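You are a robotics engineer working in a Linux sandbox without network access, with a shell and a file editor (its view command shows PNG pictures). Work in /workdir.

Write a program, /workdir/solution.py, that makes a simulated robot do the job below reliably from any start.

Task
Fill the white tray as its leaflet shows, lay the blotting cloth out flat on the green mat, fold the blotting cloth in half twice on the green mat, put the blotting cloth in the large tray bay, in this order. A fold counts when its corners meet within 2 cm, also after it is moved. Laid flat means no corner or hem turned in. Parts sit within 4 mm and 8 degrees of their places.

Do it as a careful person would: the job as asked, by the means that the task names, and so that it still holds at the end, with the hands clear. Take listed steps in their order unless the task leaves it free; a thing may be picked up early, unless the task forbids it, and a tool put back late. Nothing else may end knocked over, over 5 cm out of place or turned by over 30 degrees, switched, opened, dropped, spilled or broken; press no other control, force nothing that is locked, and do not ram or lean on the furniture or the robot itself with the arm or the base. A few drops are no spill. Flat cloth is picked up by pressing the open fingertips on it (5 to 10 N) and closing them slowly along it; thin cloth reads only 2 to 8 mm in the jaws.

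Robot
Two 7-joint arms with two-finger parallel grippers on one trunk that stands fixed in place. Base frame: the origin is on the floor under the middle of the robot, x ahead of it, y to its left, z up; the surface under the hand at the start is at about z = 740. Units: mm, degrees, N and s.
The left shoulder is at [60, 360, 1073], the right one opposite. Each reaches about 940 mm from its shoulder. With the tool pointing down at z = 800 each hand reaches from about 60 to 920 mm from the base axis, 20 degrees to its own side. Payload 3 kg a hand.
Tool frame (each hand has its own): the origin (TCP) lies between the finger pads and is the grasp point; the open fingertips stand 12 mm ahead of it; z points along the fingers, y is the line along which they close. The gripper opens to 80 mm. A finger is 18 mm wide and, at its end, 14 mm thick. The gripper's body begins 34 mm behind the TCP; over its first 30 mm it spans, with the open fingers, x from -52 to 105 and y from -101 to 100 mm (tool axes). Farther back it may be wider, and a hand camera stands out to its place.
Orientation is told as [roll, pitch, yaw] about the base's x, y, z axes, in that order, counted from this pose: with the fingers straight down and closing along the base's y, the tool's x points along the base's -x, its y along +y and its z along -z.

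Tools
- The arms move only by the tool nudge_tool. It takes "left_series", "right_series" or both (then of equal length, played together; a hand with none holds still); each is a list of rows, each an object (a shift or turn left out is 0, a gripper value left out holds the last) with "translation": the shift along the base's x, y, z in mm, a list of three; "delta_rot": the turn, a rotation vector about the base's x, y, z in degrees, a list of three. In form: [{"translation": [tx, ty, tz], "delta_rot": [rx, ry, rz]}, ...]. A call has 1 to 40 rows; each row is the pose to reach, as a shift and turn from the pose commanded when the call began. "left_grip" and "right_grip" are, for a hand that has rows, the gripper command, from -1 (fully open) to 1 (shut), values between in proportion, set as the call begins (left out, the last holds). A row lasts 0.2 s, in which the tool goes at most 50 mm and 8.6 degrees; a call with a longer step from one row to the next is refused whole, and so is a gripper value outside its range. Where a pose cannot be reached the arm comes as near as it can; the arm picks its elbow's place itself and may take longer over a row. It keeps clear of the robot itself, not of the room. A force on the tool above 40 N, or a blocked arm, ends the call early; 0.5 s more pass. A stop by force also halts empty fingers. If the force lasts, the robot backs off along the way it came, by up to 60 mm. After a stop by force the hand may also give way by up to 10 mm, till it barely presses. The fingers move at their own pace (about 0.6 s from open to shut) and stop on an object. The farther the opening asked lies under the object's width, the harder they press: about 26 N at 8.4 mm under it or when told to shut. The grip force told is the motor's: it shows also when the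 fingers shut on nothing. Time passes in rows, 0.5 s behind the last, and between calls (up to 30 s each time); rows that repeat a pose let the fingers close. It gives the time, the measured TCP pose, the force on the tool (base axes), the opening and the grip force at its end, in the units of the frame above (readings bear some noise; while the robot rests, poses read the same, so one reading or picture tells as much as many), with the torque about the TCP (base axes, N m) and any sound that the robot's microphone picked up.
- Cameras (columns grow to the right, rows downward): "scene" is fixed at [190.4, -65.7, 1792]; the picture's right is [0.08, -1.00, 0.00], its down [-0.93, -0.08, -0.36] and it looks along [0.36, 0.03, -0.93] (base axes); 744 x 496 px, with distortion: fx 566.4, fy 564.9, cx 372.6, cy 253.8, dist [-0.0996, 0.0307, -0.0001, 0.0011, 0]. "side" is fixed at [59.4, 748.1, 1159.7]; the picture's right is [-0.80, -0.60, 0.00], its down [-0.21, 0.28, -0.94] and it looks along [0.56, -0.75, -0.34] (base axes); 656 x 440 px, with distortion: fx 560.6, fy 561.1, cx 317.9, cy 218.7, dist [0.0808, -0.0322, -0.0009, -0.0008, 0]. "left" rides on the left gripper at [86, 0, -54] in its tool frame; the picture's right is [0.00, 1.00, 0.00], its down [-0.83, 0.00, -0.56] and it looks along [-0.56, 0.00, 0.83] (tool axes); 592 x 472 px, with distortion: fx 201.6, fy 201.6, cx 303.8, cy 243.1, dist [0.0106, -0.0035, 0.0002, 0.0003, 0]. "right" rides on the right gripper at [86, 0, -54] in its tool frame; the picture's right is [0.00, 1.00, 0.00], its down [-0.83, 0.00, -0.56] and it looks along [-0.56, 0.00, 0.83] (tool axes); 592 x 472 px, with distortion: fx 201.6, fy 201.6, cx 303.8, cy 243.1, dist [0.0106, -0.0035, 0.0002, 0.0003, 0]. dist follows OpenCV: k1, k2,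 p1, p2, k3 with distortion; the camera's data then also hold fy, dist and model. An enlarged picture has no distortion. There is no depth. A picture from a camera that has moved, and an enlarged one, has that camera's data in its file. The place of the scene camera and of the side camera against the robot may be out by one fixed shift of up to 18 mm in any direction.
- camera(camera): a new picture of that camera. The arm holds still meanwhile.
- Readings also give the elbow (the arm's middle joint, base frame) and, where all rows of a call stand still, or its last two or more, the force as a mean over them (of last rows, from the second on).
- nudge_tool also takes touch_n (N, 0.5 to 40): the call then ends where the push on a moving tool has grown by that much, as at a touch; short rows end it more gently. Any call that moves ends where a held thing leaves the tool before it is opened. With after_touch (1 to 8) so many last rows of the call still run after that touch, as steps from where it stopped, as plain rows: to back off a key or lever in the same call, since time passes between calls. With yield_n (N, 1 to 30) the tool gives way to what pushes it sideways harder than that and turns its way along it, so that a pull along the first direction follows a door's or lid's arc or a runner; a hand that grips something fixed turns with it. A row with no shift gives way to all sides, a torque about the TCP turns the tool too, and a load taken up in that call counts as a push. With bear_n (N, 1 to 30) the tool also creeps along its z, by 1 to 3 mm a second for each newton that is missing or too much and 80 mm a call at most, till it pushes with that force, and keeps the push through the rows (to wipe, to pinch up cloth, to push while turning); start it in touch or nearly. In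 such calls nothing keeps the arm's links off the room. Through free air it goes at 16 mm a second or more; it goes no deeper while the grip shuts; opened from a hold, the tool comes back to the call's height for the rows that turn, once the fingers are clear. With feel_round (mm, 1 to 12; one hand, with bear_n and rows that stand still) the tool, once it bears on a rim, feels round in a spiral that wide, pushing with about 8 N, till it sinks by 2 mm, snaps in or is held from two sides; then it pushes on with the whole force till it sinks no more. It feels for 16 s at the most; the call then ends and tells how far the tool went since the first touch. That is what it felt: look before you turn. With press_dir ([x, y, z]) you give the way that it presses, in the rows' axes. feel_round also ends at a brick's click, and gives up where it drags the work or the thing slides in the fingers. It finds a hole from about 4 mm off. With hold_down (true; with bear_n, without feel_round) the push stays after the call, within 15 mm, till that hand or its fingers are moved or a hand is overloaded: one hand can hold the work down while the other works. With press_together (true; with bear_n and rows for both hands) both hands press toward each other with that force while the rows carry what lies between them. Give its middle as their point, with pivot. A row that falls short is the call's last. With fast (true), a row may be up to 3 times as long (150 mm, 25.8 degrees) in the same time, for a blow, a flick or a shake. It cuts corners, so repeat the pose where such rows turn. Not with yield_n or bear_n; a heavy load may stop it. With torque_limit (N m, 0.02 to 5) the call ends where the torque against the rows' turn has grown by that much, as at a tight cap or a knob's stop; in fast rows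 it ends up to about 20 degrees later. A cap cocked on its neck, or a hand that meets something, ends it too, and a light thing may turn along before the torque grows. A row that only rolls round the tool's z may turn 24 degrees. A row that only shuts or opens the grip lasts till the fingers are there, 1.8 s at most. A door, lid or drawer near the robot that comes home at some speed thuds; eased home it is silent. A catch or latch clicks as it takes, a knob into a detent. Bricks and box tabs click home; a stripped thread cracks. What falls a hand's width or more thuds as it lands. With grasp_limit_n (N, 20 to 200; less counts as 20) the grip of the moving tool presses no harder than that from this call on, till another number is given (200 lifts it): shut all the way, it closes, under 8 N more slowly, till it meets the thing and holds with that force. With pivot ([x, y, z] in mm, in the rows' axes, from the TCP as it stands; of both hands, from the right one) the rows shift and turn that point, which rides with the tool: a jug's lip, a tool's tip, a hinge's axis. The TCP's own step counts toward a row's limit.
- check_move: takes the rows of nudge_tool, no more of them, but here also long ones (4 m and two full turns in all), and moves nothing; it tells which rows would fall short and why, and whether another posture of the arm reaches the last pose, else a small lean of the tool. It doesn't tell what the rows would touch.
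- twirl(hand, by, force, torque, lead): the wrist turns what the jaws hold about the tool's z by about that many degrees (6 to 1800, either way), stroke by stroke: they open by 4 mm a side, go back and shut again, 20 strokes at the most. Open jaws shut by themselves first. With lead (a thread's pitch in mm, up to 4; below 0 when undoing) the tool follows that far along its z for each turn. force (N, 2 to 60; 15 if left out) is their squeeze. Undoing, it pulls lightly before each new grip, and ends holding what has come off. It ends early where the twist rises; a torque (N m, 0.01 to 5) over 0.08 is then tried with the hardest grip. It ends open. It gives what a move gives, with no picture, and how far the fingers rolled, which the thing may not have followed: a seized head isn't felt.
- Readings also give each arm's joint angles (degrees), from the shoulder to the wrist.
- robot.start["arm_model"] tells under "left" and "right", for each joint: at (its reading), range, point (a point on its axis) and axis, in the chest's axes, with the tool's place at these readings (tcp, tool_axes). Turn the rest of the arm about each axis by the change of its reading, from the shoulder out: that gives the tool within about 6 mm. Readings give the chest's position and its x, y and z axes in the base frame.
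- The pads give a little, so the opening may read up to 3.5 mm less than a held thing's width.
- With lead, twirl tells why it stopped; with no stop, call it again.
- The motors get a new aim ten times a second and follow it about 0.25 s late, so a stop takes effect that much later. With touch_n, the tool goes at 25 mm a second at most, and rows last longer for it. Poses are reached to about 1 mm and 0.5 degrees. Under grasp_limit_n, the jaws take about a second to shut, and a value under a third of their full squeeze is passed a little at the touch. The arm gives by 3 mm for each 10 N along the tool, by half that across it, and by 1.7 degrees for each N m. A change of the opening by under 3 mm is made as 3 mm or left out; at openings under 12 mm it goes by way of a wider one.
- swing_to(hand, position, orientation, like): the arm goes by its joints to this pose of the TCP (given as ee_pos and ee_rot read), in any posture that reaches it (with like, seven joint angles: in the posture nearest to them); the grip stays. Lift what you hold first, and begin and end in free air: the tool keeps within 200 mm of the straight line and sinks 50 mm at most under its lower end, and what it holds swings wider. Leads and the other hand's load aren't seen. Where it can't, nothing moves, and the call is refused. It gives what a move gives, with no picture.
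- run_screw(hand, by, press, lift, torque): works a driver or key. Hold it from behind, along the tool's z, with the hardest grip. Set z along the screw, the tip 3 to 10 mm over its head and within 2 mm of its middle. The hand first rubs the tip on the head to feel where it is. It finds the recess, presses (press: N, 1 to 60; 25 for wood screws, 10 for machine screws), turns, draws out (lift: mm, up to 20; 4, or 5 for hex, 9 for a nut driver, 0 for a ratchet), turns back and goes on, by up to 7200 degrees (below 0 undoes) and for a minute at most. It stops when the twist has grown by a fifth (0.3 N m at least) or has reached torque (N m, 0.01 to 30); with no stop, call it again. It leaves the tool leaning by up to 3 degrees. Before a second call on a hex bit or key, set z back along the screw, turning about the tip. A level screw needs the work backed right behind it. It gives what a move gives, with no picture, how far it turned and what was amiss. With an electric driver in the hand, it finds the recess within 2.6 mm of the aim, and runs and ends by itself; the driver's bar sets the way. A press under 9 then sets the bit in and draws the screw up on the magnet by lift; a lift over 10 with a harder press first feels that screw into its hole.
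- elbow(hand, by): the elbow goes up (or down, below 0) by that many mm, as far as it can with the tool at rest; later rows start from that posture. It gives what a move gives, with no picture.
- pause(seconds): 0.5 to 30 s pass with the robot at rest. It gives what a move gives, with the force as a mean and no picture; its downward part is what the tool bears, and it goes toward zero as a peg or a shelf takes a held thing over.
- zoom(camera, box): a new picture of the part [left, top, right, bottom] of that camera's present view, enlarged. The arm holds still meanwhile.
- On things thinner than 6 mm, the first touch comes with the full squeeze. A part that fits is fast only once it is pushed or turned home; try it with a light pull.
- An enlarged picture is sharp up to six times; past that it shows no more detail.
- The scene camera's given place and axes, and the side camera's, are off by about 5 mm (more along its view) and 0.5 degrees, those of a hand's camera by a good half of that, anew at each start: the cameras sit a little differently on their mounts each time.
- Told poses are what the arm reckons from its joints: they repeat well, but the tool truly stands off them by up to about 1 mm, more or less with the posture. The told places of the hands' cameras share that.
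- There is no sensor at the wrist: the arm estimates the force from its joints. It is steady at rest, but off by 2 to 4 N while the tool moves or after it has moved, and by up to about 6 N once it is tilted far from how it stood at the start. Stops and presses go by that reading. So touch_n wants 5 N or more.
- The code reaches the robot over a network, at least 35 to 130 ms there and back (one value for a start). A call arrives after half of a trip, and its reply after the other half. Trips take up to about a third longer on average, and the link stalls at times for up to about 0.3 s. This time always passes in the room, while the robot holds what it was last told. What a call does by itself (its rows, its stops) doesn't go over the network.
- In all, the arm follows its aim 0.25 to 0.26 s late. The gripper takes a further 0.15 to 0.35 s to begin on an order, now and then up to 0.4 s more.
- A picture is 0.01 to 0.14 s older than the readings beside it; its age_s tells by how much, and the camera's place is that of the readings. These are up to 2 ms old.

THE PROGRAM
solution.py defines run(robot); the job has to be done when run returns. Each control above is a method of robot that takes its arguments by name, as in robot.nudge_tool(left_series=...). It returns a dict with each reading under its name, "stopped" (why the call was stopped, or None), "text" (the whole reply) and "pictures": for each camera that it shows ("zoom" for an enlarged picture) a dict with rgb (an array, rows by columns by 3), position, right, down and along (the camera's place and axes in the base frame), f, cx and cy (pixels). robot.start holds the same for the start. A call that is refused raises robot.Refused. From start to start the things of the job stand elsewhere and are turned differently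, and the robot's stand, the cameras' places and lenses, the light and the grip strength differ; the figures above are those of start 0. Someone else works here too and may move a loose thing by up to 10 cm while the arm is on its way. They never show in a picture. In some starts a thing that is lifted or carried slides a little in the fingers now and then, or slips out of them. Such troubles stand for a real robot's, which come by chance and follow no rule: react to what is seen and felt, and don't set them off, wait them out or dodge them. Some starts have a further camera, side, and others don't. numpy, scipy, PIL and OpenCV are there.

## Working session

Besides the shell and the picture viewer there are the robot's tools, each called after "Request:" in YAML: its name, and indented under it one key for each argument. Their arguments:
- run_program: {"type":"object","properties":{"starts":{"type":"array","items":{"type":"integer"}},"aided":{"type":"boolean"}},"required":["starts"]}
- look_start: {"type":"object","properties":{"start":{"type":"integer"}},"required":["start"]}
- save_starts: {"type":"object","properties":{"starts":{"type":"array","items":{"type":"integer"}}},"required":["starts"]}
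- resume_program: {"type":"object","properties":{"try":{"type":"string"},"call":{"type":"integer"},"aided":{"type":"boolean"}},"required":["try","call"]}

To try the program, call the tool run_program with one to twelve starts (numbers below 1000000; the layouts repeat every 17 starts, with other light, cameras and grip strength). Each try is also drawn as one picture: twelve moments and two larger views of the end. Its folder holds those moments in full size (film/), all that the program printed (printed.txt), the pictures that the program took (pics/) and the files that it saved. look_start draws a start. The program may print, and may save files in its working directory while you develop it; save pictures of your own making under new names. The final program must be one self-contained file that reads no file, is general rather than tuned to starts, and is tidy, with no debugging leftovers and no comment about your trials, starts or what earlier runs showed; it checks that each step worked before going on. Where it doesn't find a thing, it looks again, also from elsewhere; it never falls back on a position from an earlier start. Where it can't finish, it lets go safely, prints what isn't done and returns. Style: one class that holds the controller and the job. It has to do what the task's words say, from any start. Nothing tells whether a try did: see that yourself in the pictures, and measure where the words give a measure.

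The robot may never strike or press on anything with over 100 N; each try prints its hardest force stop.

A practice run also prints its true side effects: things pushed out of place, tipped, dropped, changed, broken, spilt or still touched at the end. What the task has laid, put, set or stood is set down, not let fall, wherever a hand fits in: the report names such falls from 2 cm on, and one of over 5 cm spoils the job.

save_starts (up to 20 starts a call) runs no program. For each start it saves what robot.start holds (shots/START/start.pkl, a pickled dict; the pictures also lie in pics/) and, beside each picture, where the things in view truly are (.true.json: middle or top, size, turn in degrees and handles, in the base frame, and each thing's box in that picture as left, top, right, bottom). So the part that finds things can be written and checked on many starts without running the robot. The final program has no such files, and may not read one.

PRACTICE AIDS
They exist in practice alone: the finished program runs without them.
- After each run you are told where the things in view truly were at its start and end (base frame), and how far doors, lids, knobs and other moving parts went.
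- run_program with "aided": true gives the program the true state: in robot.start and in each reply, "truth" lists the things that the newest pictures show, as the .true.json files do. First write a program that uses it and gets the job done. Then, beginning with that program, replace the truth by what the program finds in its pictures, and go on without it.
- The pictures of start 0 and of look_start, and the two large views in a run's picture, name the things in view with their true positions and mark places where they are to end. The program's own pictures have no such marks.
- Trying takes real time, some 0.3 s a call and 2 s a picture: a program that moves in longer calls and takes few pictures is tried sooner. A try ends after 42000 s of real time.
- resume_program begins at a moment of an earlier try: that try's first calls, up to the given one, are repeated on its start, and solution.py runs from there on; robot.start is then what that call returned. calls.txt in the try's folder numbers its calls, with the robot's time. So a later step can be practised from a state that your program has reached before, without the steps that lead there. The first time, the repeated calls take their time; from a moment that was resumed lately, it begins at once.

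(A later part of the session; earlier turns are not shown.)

View /tmp/a.png

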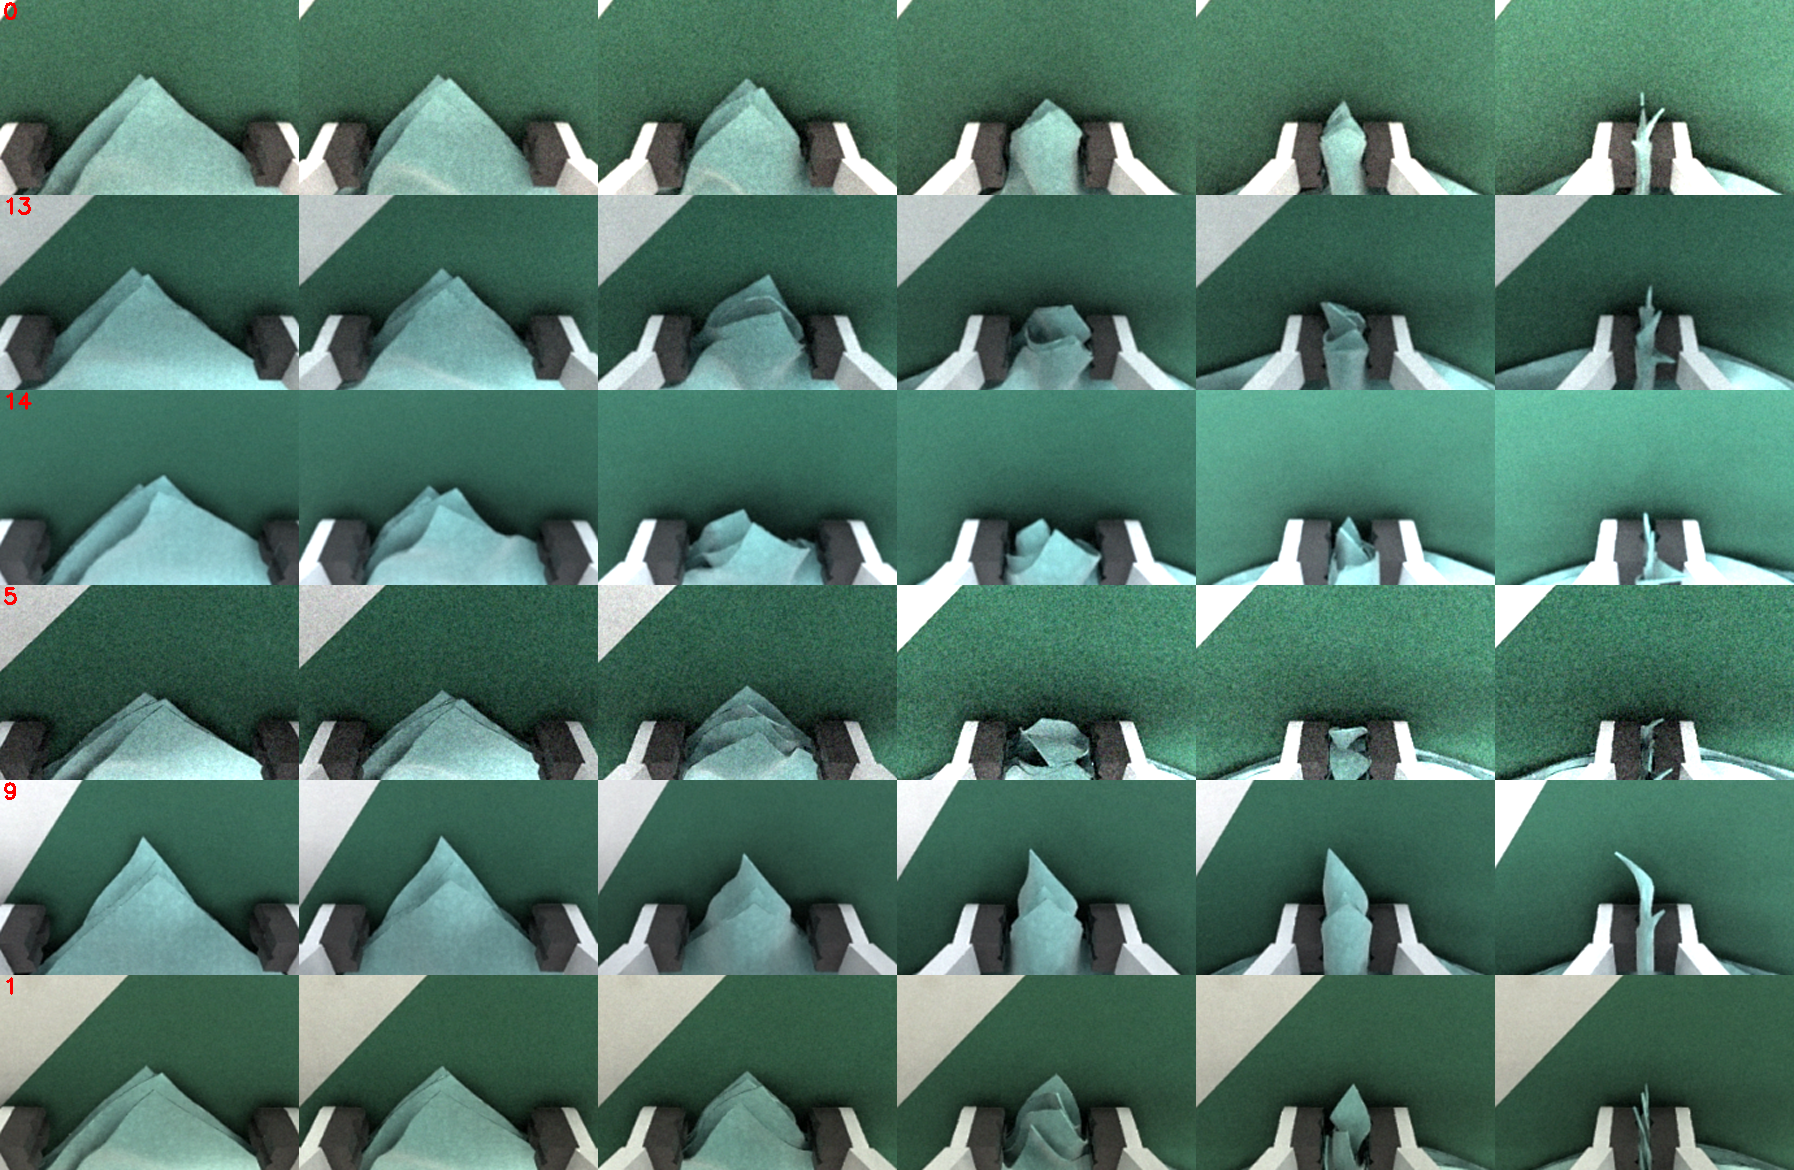

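```bash
cd /workdir; ls dev; wc -l dev/p*.py; cat dev/mk.sh
```

```text
b0.sh
b1.sh
b2.sh
base.py
edge.py
emb.py
keys.py
kin.py
last.sh
layouts.pkl
lv.py
meas1.py
meas2.py
midv.py
midv2.py
mk.sh
mkt.sh
mont.py
off.py
offc.py
offcal.py
offp.py
offv.py
old_p5.py
p0_head.py
p1_shapes.py
p2_motion.py
p3_vision.py
p4_look.py
p5_cloth.py
p6_parts.py
p7_main.py
t_aid.py
t_all.py
t_butt.py
t_cal.py
t_cloth1.py
t_cloth2.py
t_cloth3.py
t_dry.py
t_emb.py
t_f2.py
t_f3.py
t_f4.py
t_fill.py
t_fold.py
t_fold2.py
t_head.py
t_head2.py
t_key.py
t_log.py
t_pack.py
t_pinch.py
t_pinch2.py
t_r1.py
t_r2.py
t_r3.py
t_rep.py
t_s1.py
t_s2.py
t_s3.py
t_tmp.py
t_v1.py
t_v2.py
t_v3.py
t_v4.py
t_v5.py
t_v6.py
tail.py
topv.py
truth.py
   93 dev/p0_head.py
  114 dev/p1_shapes.py
  149 dev/p2_motion.py
  274 dev/p3_vision.py
  198 dev/p4_look.py
  342 dev/p5_cloth.py
  272 dev/p6_parts.py
   87 dev/p7_main.py
 1529 total
#!/bin/bash
# mk.sh [test file]: build solution.py; the test file is appended inside the class (overrides)
cd /workdir/dev
{ cat p0_head.py p1_shapes.py p3_vision.py; echo 'class Job:'; cat p2_motion.py p4_look.py p6_parts.py p5_cloth.py p7_main.py; [ -n "$1" ] && { echo '    _run, _play = run, play'; cat t_log.py t_emb.py; for f in "$@"; do cat ../$f; done; }; printf '\n\ndef run(robot):\n    Job(robot).run()\n'; } > ../solution.py
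cd ..; python3 -m py_compile solution.py && wc -l solution.py
```

```bash
cd /workdir; cat dev/p0_head.py dev/p2_motion.py dev/p7_main.py
```

```text
"""Fill the build-up tray, lay the blotting cloth flat, fold it twice and put it in the tray."""
from contextlib import suppress
from functools import partial
from itertools import product

import cv2
import numpy as np
from scipy.optimize import least_squares
from scipy.spatial.transform import Rotation

# Units: mm, degrees, N. A pose is a pair (position, rotation matrix) in the base frame.
HANDS = ("left", "right")
UP = np.array([0.0, 0.0, 1.0])
DOWN = np.diag([-1.0, 1.0, -1.0])   # tool axes with the fingers straight down
BENCH = 740.0                       # height of the bench top
TIP = 12.3                          # fingertips ahead of the TCP

# Arm: wrist centre behind and beside the TCP, its reach, and the middle of the hand's roll range.
WRIST_BACK, WRIST_SIDE, WRIST_REACH = 207.0, 88.0, 712.0
ROLL_MIDDLE = {"left": -45.0, "right": 45.0}
ROLL_SPAN = 150.0
PARK = {"left": (290.0, 600.0, 1060.0), "right": (290.0, -660.0, 1060.0)}

# Cloth: its side, the jaws' opening for a pinch, and how far from a side edge the pinch is made.
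CLOTH, PINCH, PINCH_SIDE = 270.0, 38.0, 14.0
HEM = 5.0                           # cloth left outside the jaws when an edge is pinched
END_PINCH = 34.0                    # opening for taking two layers at a strip's end
END_TILT = 1.5                      # tilt that sets one finger on them and the other on the mat
END_SHARE = 0.62                    # where that is done, from the strip's open edge to its crease
CORNER_DEPTH = 26.0                 # how far from its open corner the folded cloth is taken
CORNER_PITCH = -12.0                # lean of the hand there, so that the fingertips slide on their edges
PACKET_HANG = 170.0                 # how far it then hangs down
CLOTH_STEPS = ["lay the cloth out flat", "fold it once", "fold it a second time", "put it in the bay"]


class Unfinished(Exception):
    """A step could not be done."""


def other(hand):
    return HANDS[hand == "left"]


def unit(v):
    v = np.asarray(v, float)
    return v / np.linalg.norm(v)


def norm(v):
    return float(np.linalg.norm(v))


def turn(vector):
    """Rotation matrix of a rotation vector in degrees."""
    return Rotation.from_rotvec(np.radians(vector)).as_matrix()


def turn_vector(rot):
    return np.degrees(Rotation.from_matrix(rot).as_rotvec())


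def wrap(angle, period=360.0):
    return (angle + period / 2) % period - period / 2


def heading(v):
    return float(np.degrees(np.arctan2(v[1], v[0])))


def toward(angle):
    return np.array([np.cos(np.radians(angle)), np.sin(np.radians(angle)), 0.0])


def at_height(point, z):
    return np.array([point[0], point[1], z], float)


def ease(t):
    return t * t * (3 - 2 * t)


def tool_rot(yaw, lean=(0.0, 0.0)):
    """Tool axes for a yaw and a lean (degrees by which the fingers point toward +x and +y)."""
    return turn([lean[1], -lean[0], 0.0]) @ turn(UP * yaw) @ DOWN


def yaw_and_lean(rot):
    """Inverse of tool_rot."""
    z = rot[:, 2]
    side = max(np.hypot(z[0], z[1]), 1e-9)
    lean = z[:2] / side * np.degrees(np.arctan2(side, -z[2]))
    return heading(-(turn([lean[1], -lean[0], 0.0]).T @ rot)[:, 0]), lean


    # ---------------------------------------------------------------- moving the arms

    def pose(self, hand):
        """The measured pose of a hand."""
        rot = Rotation.from_euler("xyz", self.state[hand + "_ee_rot"], degrees=True).as_matrix()
        return np.array(self.state[hand + "_ee_pos"], float), rot @ DOWN

    def width(self, hand):
        return float(self.state[hand + "_width"])

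    def roll(self, hand, point, yaw):
        """How far a yaw lies from the middle of the wrist's range at that point."""
        return wrap(yaw - heading(point - self.shoulder[hand]) - ROLL_MIDDLE[hand])

    def spare_reach(self, hand, pose):
        """How much farther the arm could stretch at that pose."""
        z = pose[1][:, 2]
        arm = pose[0] - WRIST_BACK * z - self.shoulder[hand]
        along = arm @ z
        return WRIST_REACH - np.hypot(along, norm(arm - along * z) - WRIST_SIDE)

    def reaches(self, hand, pose):
        return (self.spare_reach(hand, pose) > 0
                and abs(self.roll(hand, pose[0], yaw_and_lean(pose[1])[0])) < ROLL_SPAN)

    def leaned(self, hand, point, yaw, lean=(0.0, 0.0), spare=4.0):
        """The pose at that point, leaning outward by no more than the arm's reach demands."""
        out = unit((point - self.shoulder[hand])[:2])
        for extra in np.arange(0.0, 45.0, 0.5):
            pose = point, tool_rot(yaw, np.asarray(lean) + extra * out)
            if self.spare_reach(hand, pose) > spare:
                break
        return pose

    def between(self, hand, a, b, shares):
        """Poses from a to b, the wrist rolling the way that its range allows."""
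        (yaw_a, lean_a), (yaw_b, lean_b) = yaw_and_lean(a[1]), yaw_and_lean(b[1])
        swing = heading(b[0] - self.shoulder[hand]) - heading(a[0] - self.shoulder[hand])
        by = self.roll(hand, b[0], yaw_b) - self.roll(hand, a[0], yaw_a) + swing
        if abs(wrap(by)) < 15:
            by = wrap(by)
        return [(a[0] + s * (b[0] - a[0]), tool_rot(yaw_a + s * by, lean_a + s * (lean_b - lean_a)))
                for s in shares]

    def row_count(self, hand, a, b, step):
        probe = [a] + self.between(hand, a, b, np.arange(1, 9) / 8)
        angle = sum(norm(turn_vector(q[1] @ p[1].T)) for p, q in zip(probe, probe[1:]))
        return int(max(1, np.ceil(norm(b[0] - a[0]) / step), np.ceil(angle / 7.8)))

    def route(self, hand, goals, step):
        """Rows that lead from the commanded pose through the goals."""
        path = [self.aim[hand]]
        for goal in goals:
            count = self.row_count(hand, path[-1], goal, step)
            path += self.between(hand, path[-1], goal, np.arange(1, count + 1) / count)
        return path[1:]

    def rows(self, hand, path):
        point, rot = self.aim[hand]
        return [{"translation": (p - point).tolist(), "delta_rot": turn_vector(r @ rot.T).tolist()}
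                for p, r in path]

    def play(self, paths, opening=None, **options):
        """Run the hands through their paths together. Returns False if they did not get to the end."""
        count = max(len(path) for path in paths.values())
        paths = {h: [self.aim[h]] + path + path[-1:] * (count - len(path)) for h, path in paths.items()}
        fine = {h: [] for h in paths}
        for i in range(count):
            pieces = max(self.row_count(h, p[i], p[i + 1], 49.0) for h, p in paths.items())
            for h, p in paths.items():
                fine[h] += self.between(h, p[i], p[i + 1], np.arange(1, pieces + 1) / pieces)
        if opening is not None:
            options.update({h + "_grip": float(np.clip(1 - opening / 40, -1, 1)) for h in paths})
        total = len(next(iter(fine.values())))
        size = int(np.ceil(total / np.ceil(total / 40)))
        for first in range(0, total, size):
            part = {h: path[first:first + size] for h, path in fine.items()}
            series = {h + "_series": self.rows(h, path) for h, path in part.items()}
            self.state = self.robot.nudge_tool(**series, **options)
            stopped = self.state["stopped"] is not None
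            stopped |= any(norm(self.pose(h)[0] - path[-1][0]) > 14 for h, path in part.items())
            stopped |= "out of reach" in self.state["text"]
            for h, path in part.items():
                self.aim[h] = self.pose(h) if stopped else path[-1]
            if stopped:
                return False
        return True

    def move(self, goals, step=45.0, **options):
        """Move hands straight to a pose, or through a list of poses."""
        paths = {h: self.route(h, g if isinstance(g, list) else [g], step) for h, g in goals.items()}
        return self.play(paths, **options)

    def shift(self, hands, by, step=45.0, **options):
        return self.move({h: (self.aim[h][0] + by, self.aim[h][1]) for h in hands}, step, **options)

    def grip(self, hands, opening, rows=1):
        """Open the jaws to a width, or shut them (0), standing still."""
        self.play({h: [self.aim[h]] * rows for h in hands}, opening, grasp_limit_n=40)

    def travel(self, goals, height=BENCH + 170, **options):
        """Go up, across and down to the goals."""
        routes = {}
        for hand, goal in goals.items():
            point, rot = self.aim[hand]
            routes[hand] = [goal]
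            if goal[0][2] < height:
                routes[hand].insert(0, (at_height(goal[0], height), goal[1]))
            if point[2] < height:
                routes[hand].insert(0, (at_height(point, height), rot))
        return self.move(routes, 48.0, **options)

    def park(self, hands=HANDS):
        """Take hands out of the scene camera's view of the bench."""
        goals = {}
        for hand in hands:
            point = np.array(PARK[hand])
            if norm(self.aim[hand][0] - point) > 20:
                yaw = heading(point - self.shoulder[hand]) + ROLL_MIDDLE[hand]
                now = self.roll(hand, self.aim[hand][0], yaw_and_lean(self.aim[hand][1])[0])
                goals[hand] = point, tool_rot(yaw + np.clip(now, -70, 70))
        if goals and not self.travel(goals):
            for hand, goal in goals.items():
                self.raise_elbows([hand])
                self.travel({hand: goal})
        for hand in hands:
            self.untwist(hand)

    def untwist(self, hand):
        """Swing an arm whose shoulder has twisted back to its plain posture, the tool ending where it is."""
        point, rot = self.pose(hand)
        if abs(self.state[hand + "_joint angles"][2]) > 25 and point[2] > BENCH + 250:
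            sign, bearing = (-1 if hand == "left" else 1), heading(point - self.shoulder[hand])
            roll = self.roll(hand, point, yaw_and_lean(rot)[0]) + ROLL_MIDDLE[hand]
            with suppress(self.robot.Refused):
                self.state = self.robot.swing_to(
                    hand=hand, position=self.state[hand + "_ee_pos"], orientation=self.state[hand + "_ee_rot"],
                    like=[sign * bearing, -35, 0, 155, 0, 60, -sign * roll])
                self.aim[hand] = self.pose(hand)

    def raise_elbows(self, hands=HANDS):
        """Bring elbows that have drifted sideways back up, the tools at rest."""
        for hand in hands:
            point, rot = self.pose(hand)
            side = unit(np.cross(UP, point - WRIST_BACK * rot[:, 2] - self.shoulder[hand]))
            if abs((self.state[hand + "_elbow"] - self.shoulder[hand]) @ side) > 110:
                self.state = self.robot.elbow(hand=hand, by=300)


    # ---------------------------------------------------------------- the job

    def __init__(self, robot):
        self.robot, self.state = robot, robot.start
        self.aim = {hand: self.pose(hand) for hand in HANDS}
        self.shoulder = {"left": np.array([60.0, 360.0, 1073.0]), "right": np.array([60.0, -360.0, 1073.0])}
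        self.errors = {camera: np.zeros(6) for camera in ("scene", *HANDS)}
        self.white, self.things, self.scene, self.filled = {}, {}, [], []
        self.overview, self.tray_home, self.cloth, self.rest_shifted = None, None, None, False
        self.at_cloth, self.stage = [], 0
        self.troubles = (Unfinished, robot.Refused)

    def let_go(self):
        """Set down on the mat what cloth the hands still hold, and take them away."""
        self.aim = {hand: self.pose(hand) for hand in HANDS}
        hands = [hand for hand in self.at_cloth if 0.8 < self.width(hand) < 20]
        self.at_cloth = []
        if hands:
            middle = np.mean([self.aim[hand][0] for hand in hands], axis=0)
            if middle[2] > BENCH + 80:
                self.shift(hands, at_height(self.cloth_place(), middle[2]) - middle - [60, 0, 0], 15)
            height = middle[2] - BENCH - TIP - 12
            self.shift(hands, [height / 2, 0, -height], 10)
            self.grip(hands, 50, 3)
        self.park()

    def attempt(self, step, *arguments):
        """Try a step; where it goes wrong, say so and let go."""
        try:
            return step(*arguments)
        except self.troubles as trouble:
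            print(f"Trying again: {trouble}.")
            self.let_go()
            return None

    def cloth_stage(self):
        """What the cloth's outline shows: 1 flat, 2 folded once, 3 folded twice, 4 in the bay, 0 none of these."""
        corners = np.array(self.corners(self.cloth))
        sides = np.linalg.norm(corners - np.roll(corners, -1, axis=0), axis=1)
        if (np.abs(local(self.things["tray"], self.cloth)[:, :2] - BAY) < np.divide(BAY_SIZE, 2) + 5).all():
            return 4
        if (np.abs(local(self.things["mat"], self.cloth)[:, :2]) > np.divide(MAT_SIZE, 2) + 5).any():
            return 0
        if area(self.cloth) > 0.975 * CLOTH ** 2 and all(corner_angle(self.cloth, c) < 125 for c in corners):
            return 1
        if (np.abs(sides - [CLOTH, CLOTH / 2] * 2) < 16).all():
            return 2
        return 3 if (np.abs(sides - CLOTH / 2) < 24).all() else 0

    def cloth_edge(self):
        """The corners to lift the cloth by: those of its right edge, or of its far one once it is on the mat."""
        _, near_right, far_right, far_left = self.corners(self.cloth)
        return (near_right, far_right) if local(self.things["mat"], near_right)[1] > 60 else (far_right, far_left)

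    def spread_cloth(self):
        if self.make_room():
            self.see_cloth()
        self.lay_out(*self.cloth_edge())
        self.draw_onto_mat()

    def stow_cloth(self):
        """Lay the cloth out, fold it twice and put it away, choosing each step by how the cloth lies."""
        steps = self.spread_cloth, self.fold_across, self.fold_over, self.put_away
        self.see_cloth()
        for _ in range(12):
            self.attempt(steps[self.stage])
            self.see_cloth(carry(self.things["tray"], [*BAY, 0]) if self.stage == 3 else self.cloth_place())
            seen = self.cloth_stage()
            self.stage = seen if seen <= self.stage + 1 else 0
            if self.stage == len(steps):
                return
        raise Unfinished("the cloth did not lie as it should")

    def run(self):
        try:
            self.calibrate()
            self.fill_tray()
            self.stow_cloth()
            self.fill_tray()
        except self.troubles as trouble:
            with suppress(*self.troubles):
                self.let_go()
            left = [f"put the {part} in the tray" for part in PLACES if part not in self.filled]
            print(f"Stopped: {trouble}. Not done: {', '.join(left + CLOTH_STEPS[self.stage:])}.")
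        else:
            print("Done: the tray is filled and the folded cloth lies in its large bay.")
```

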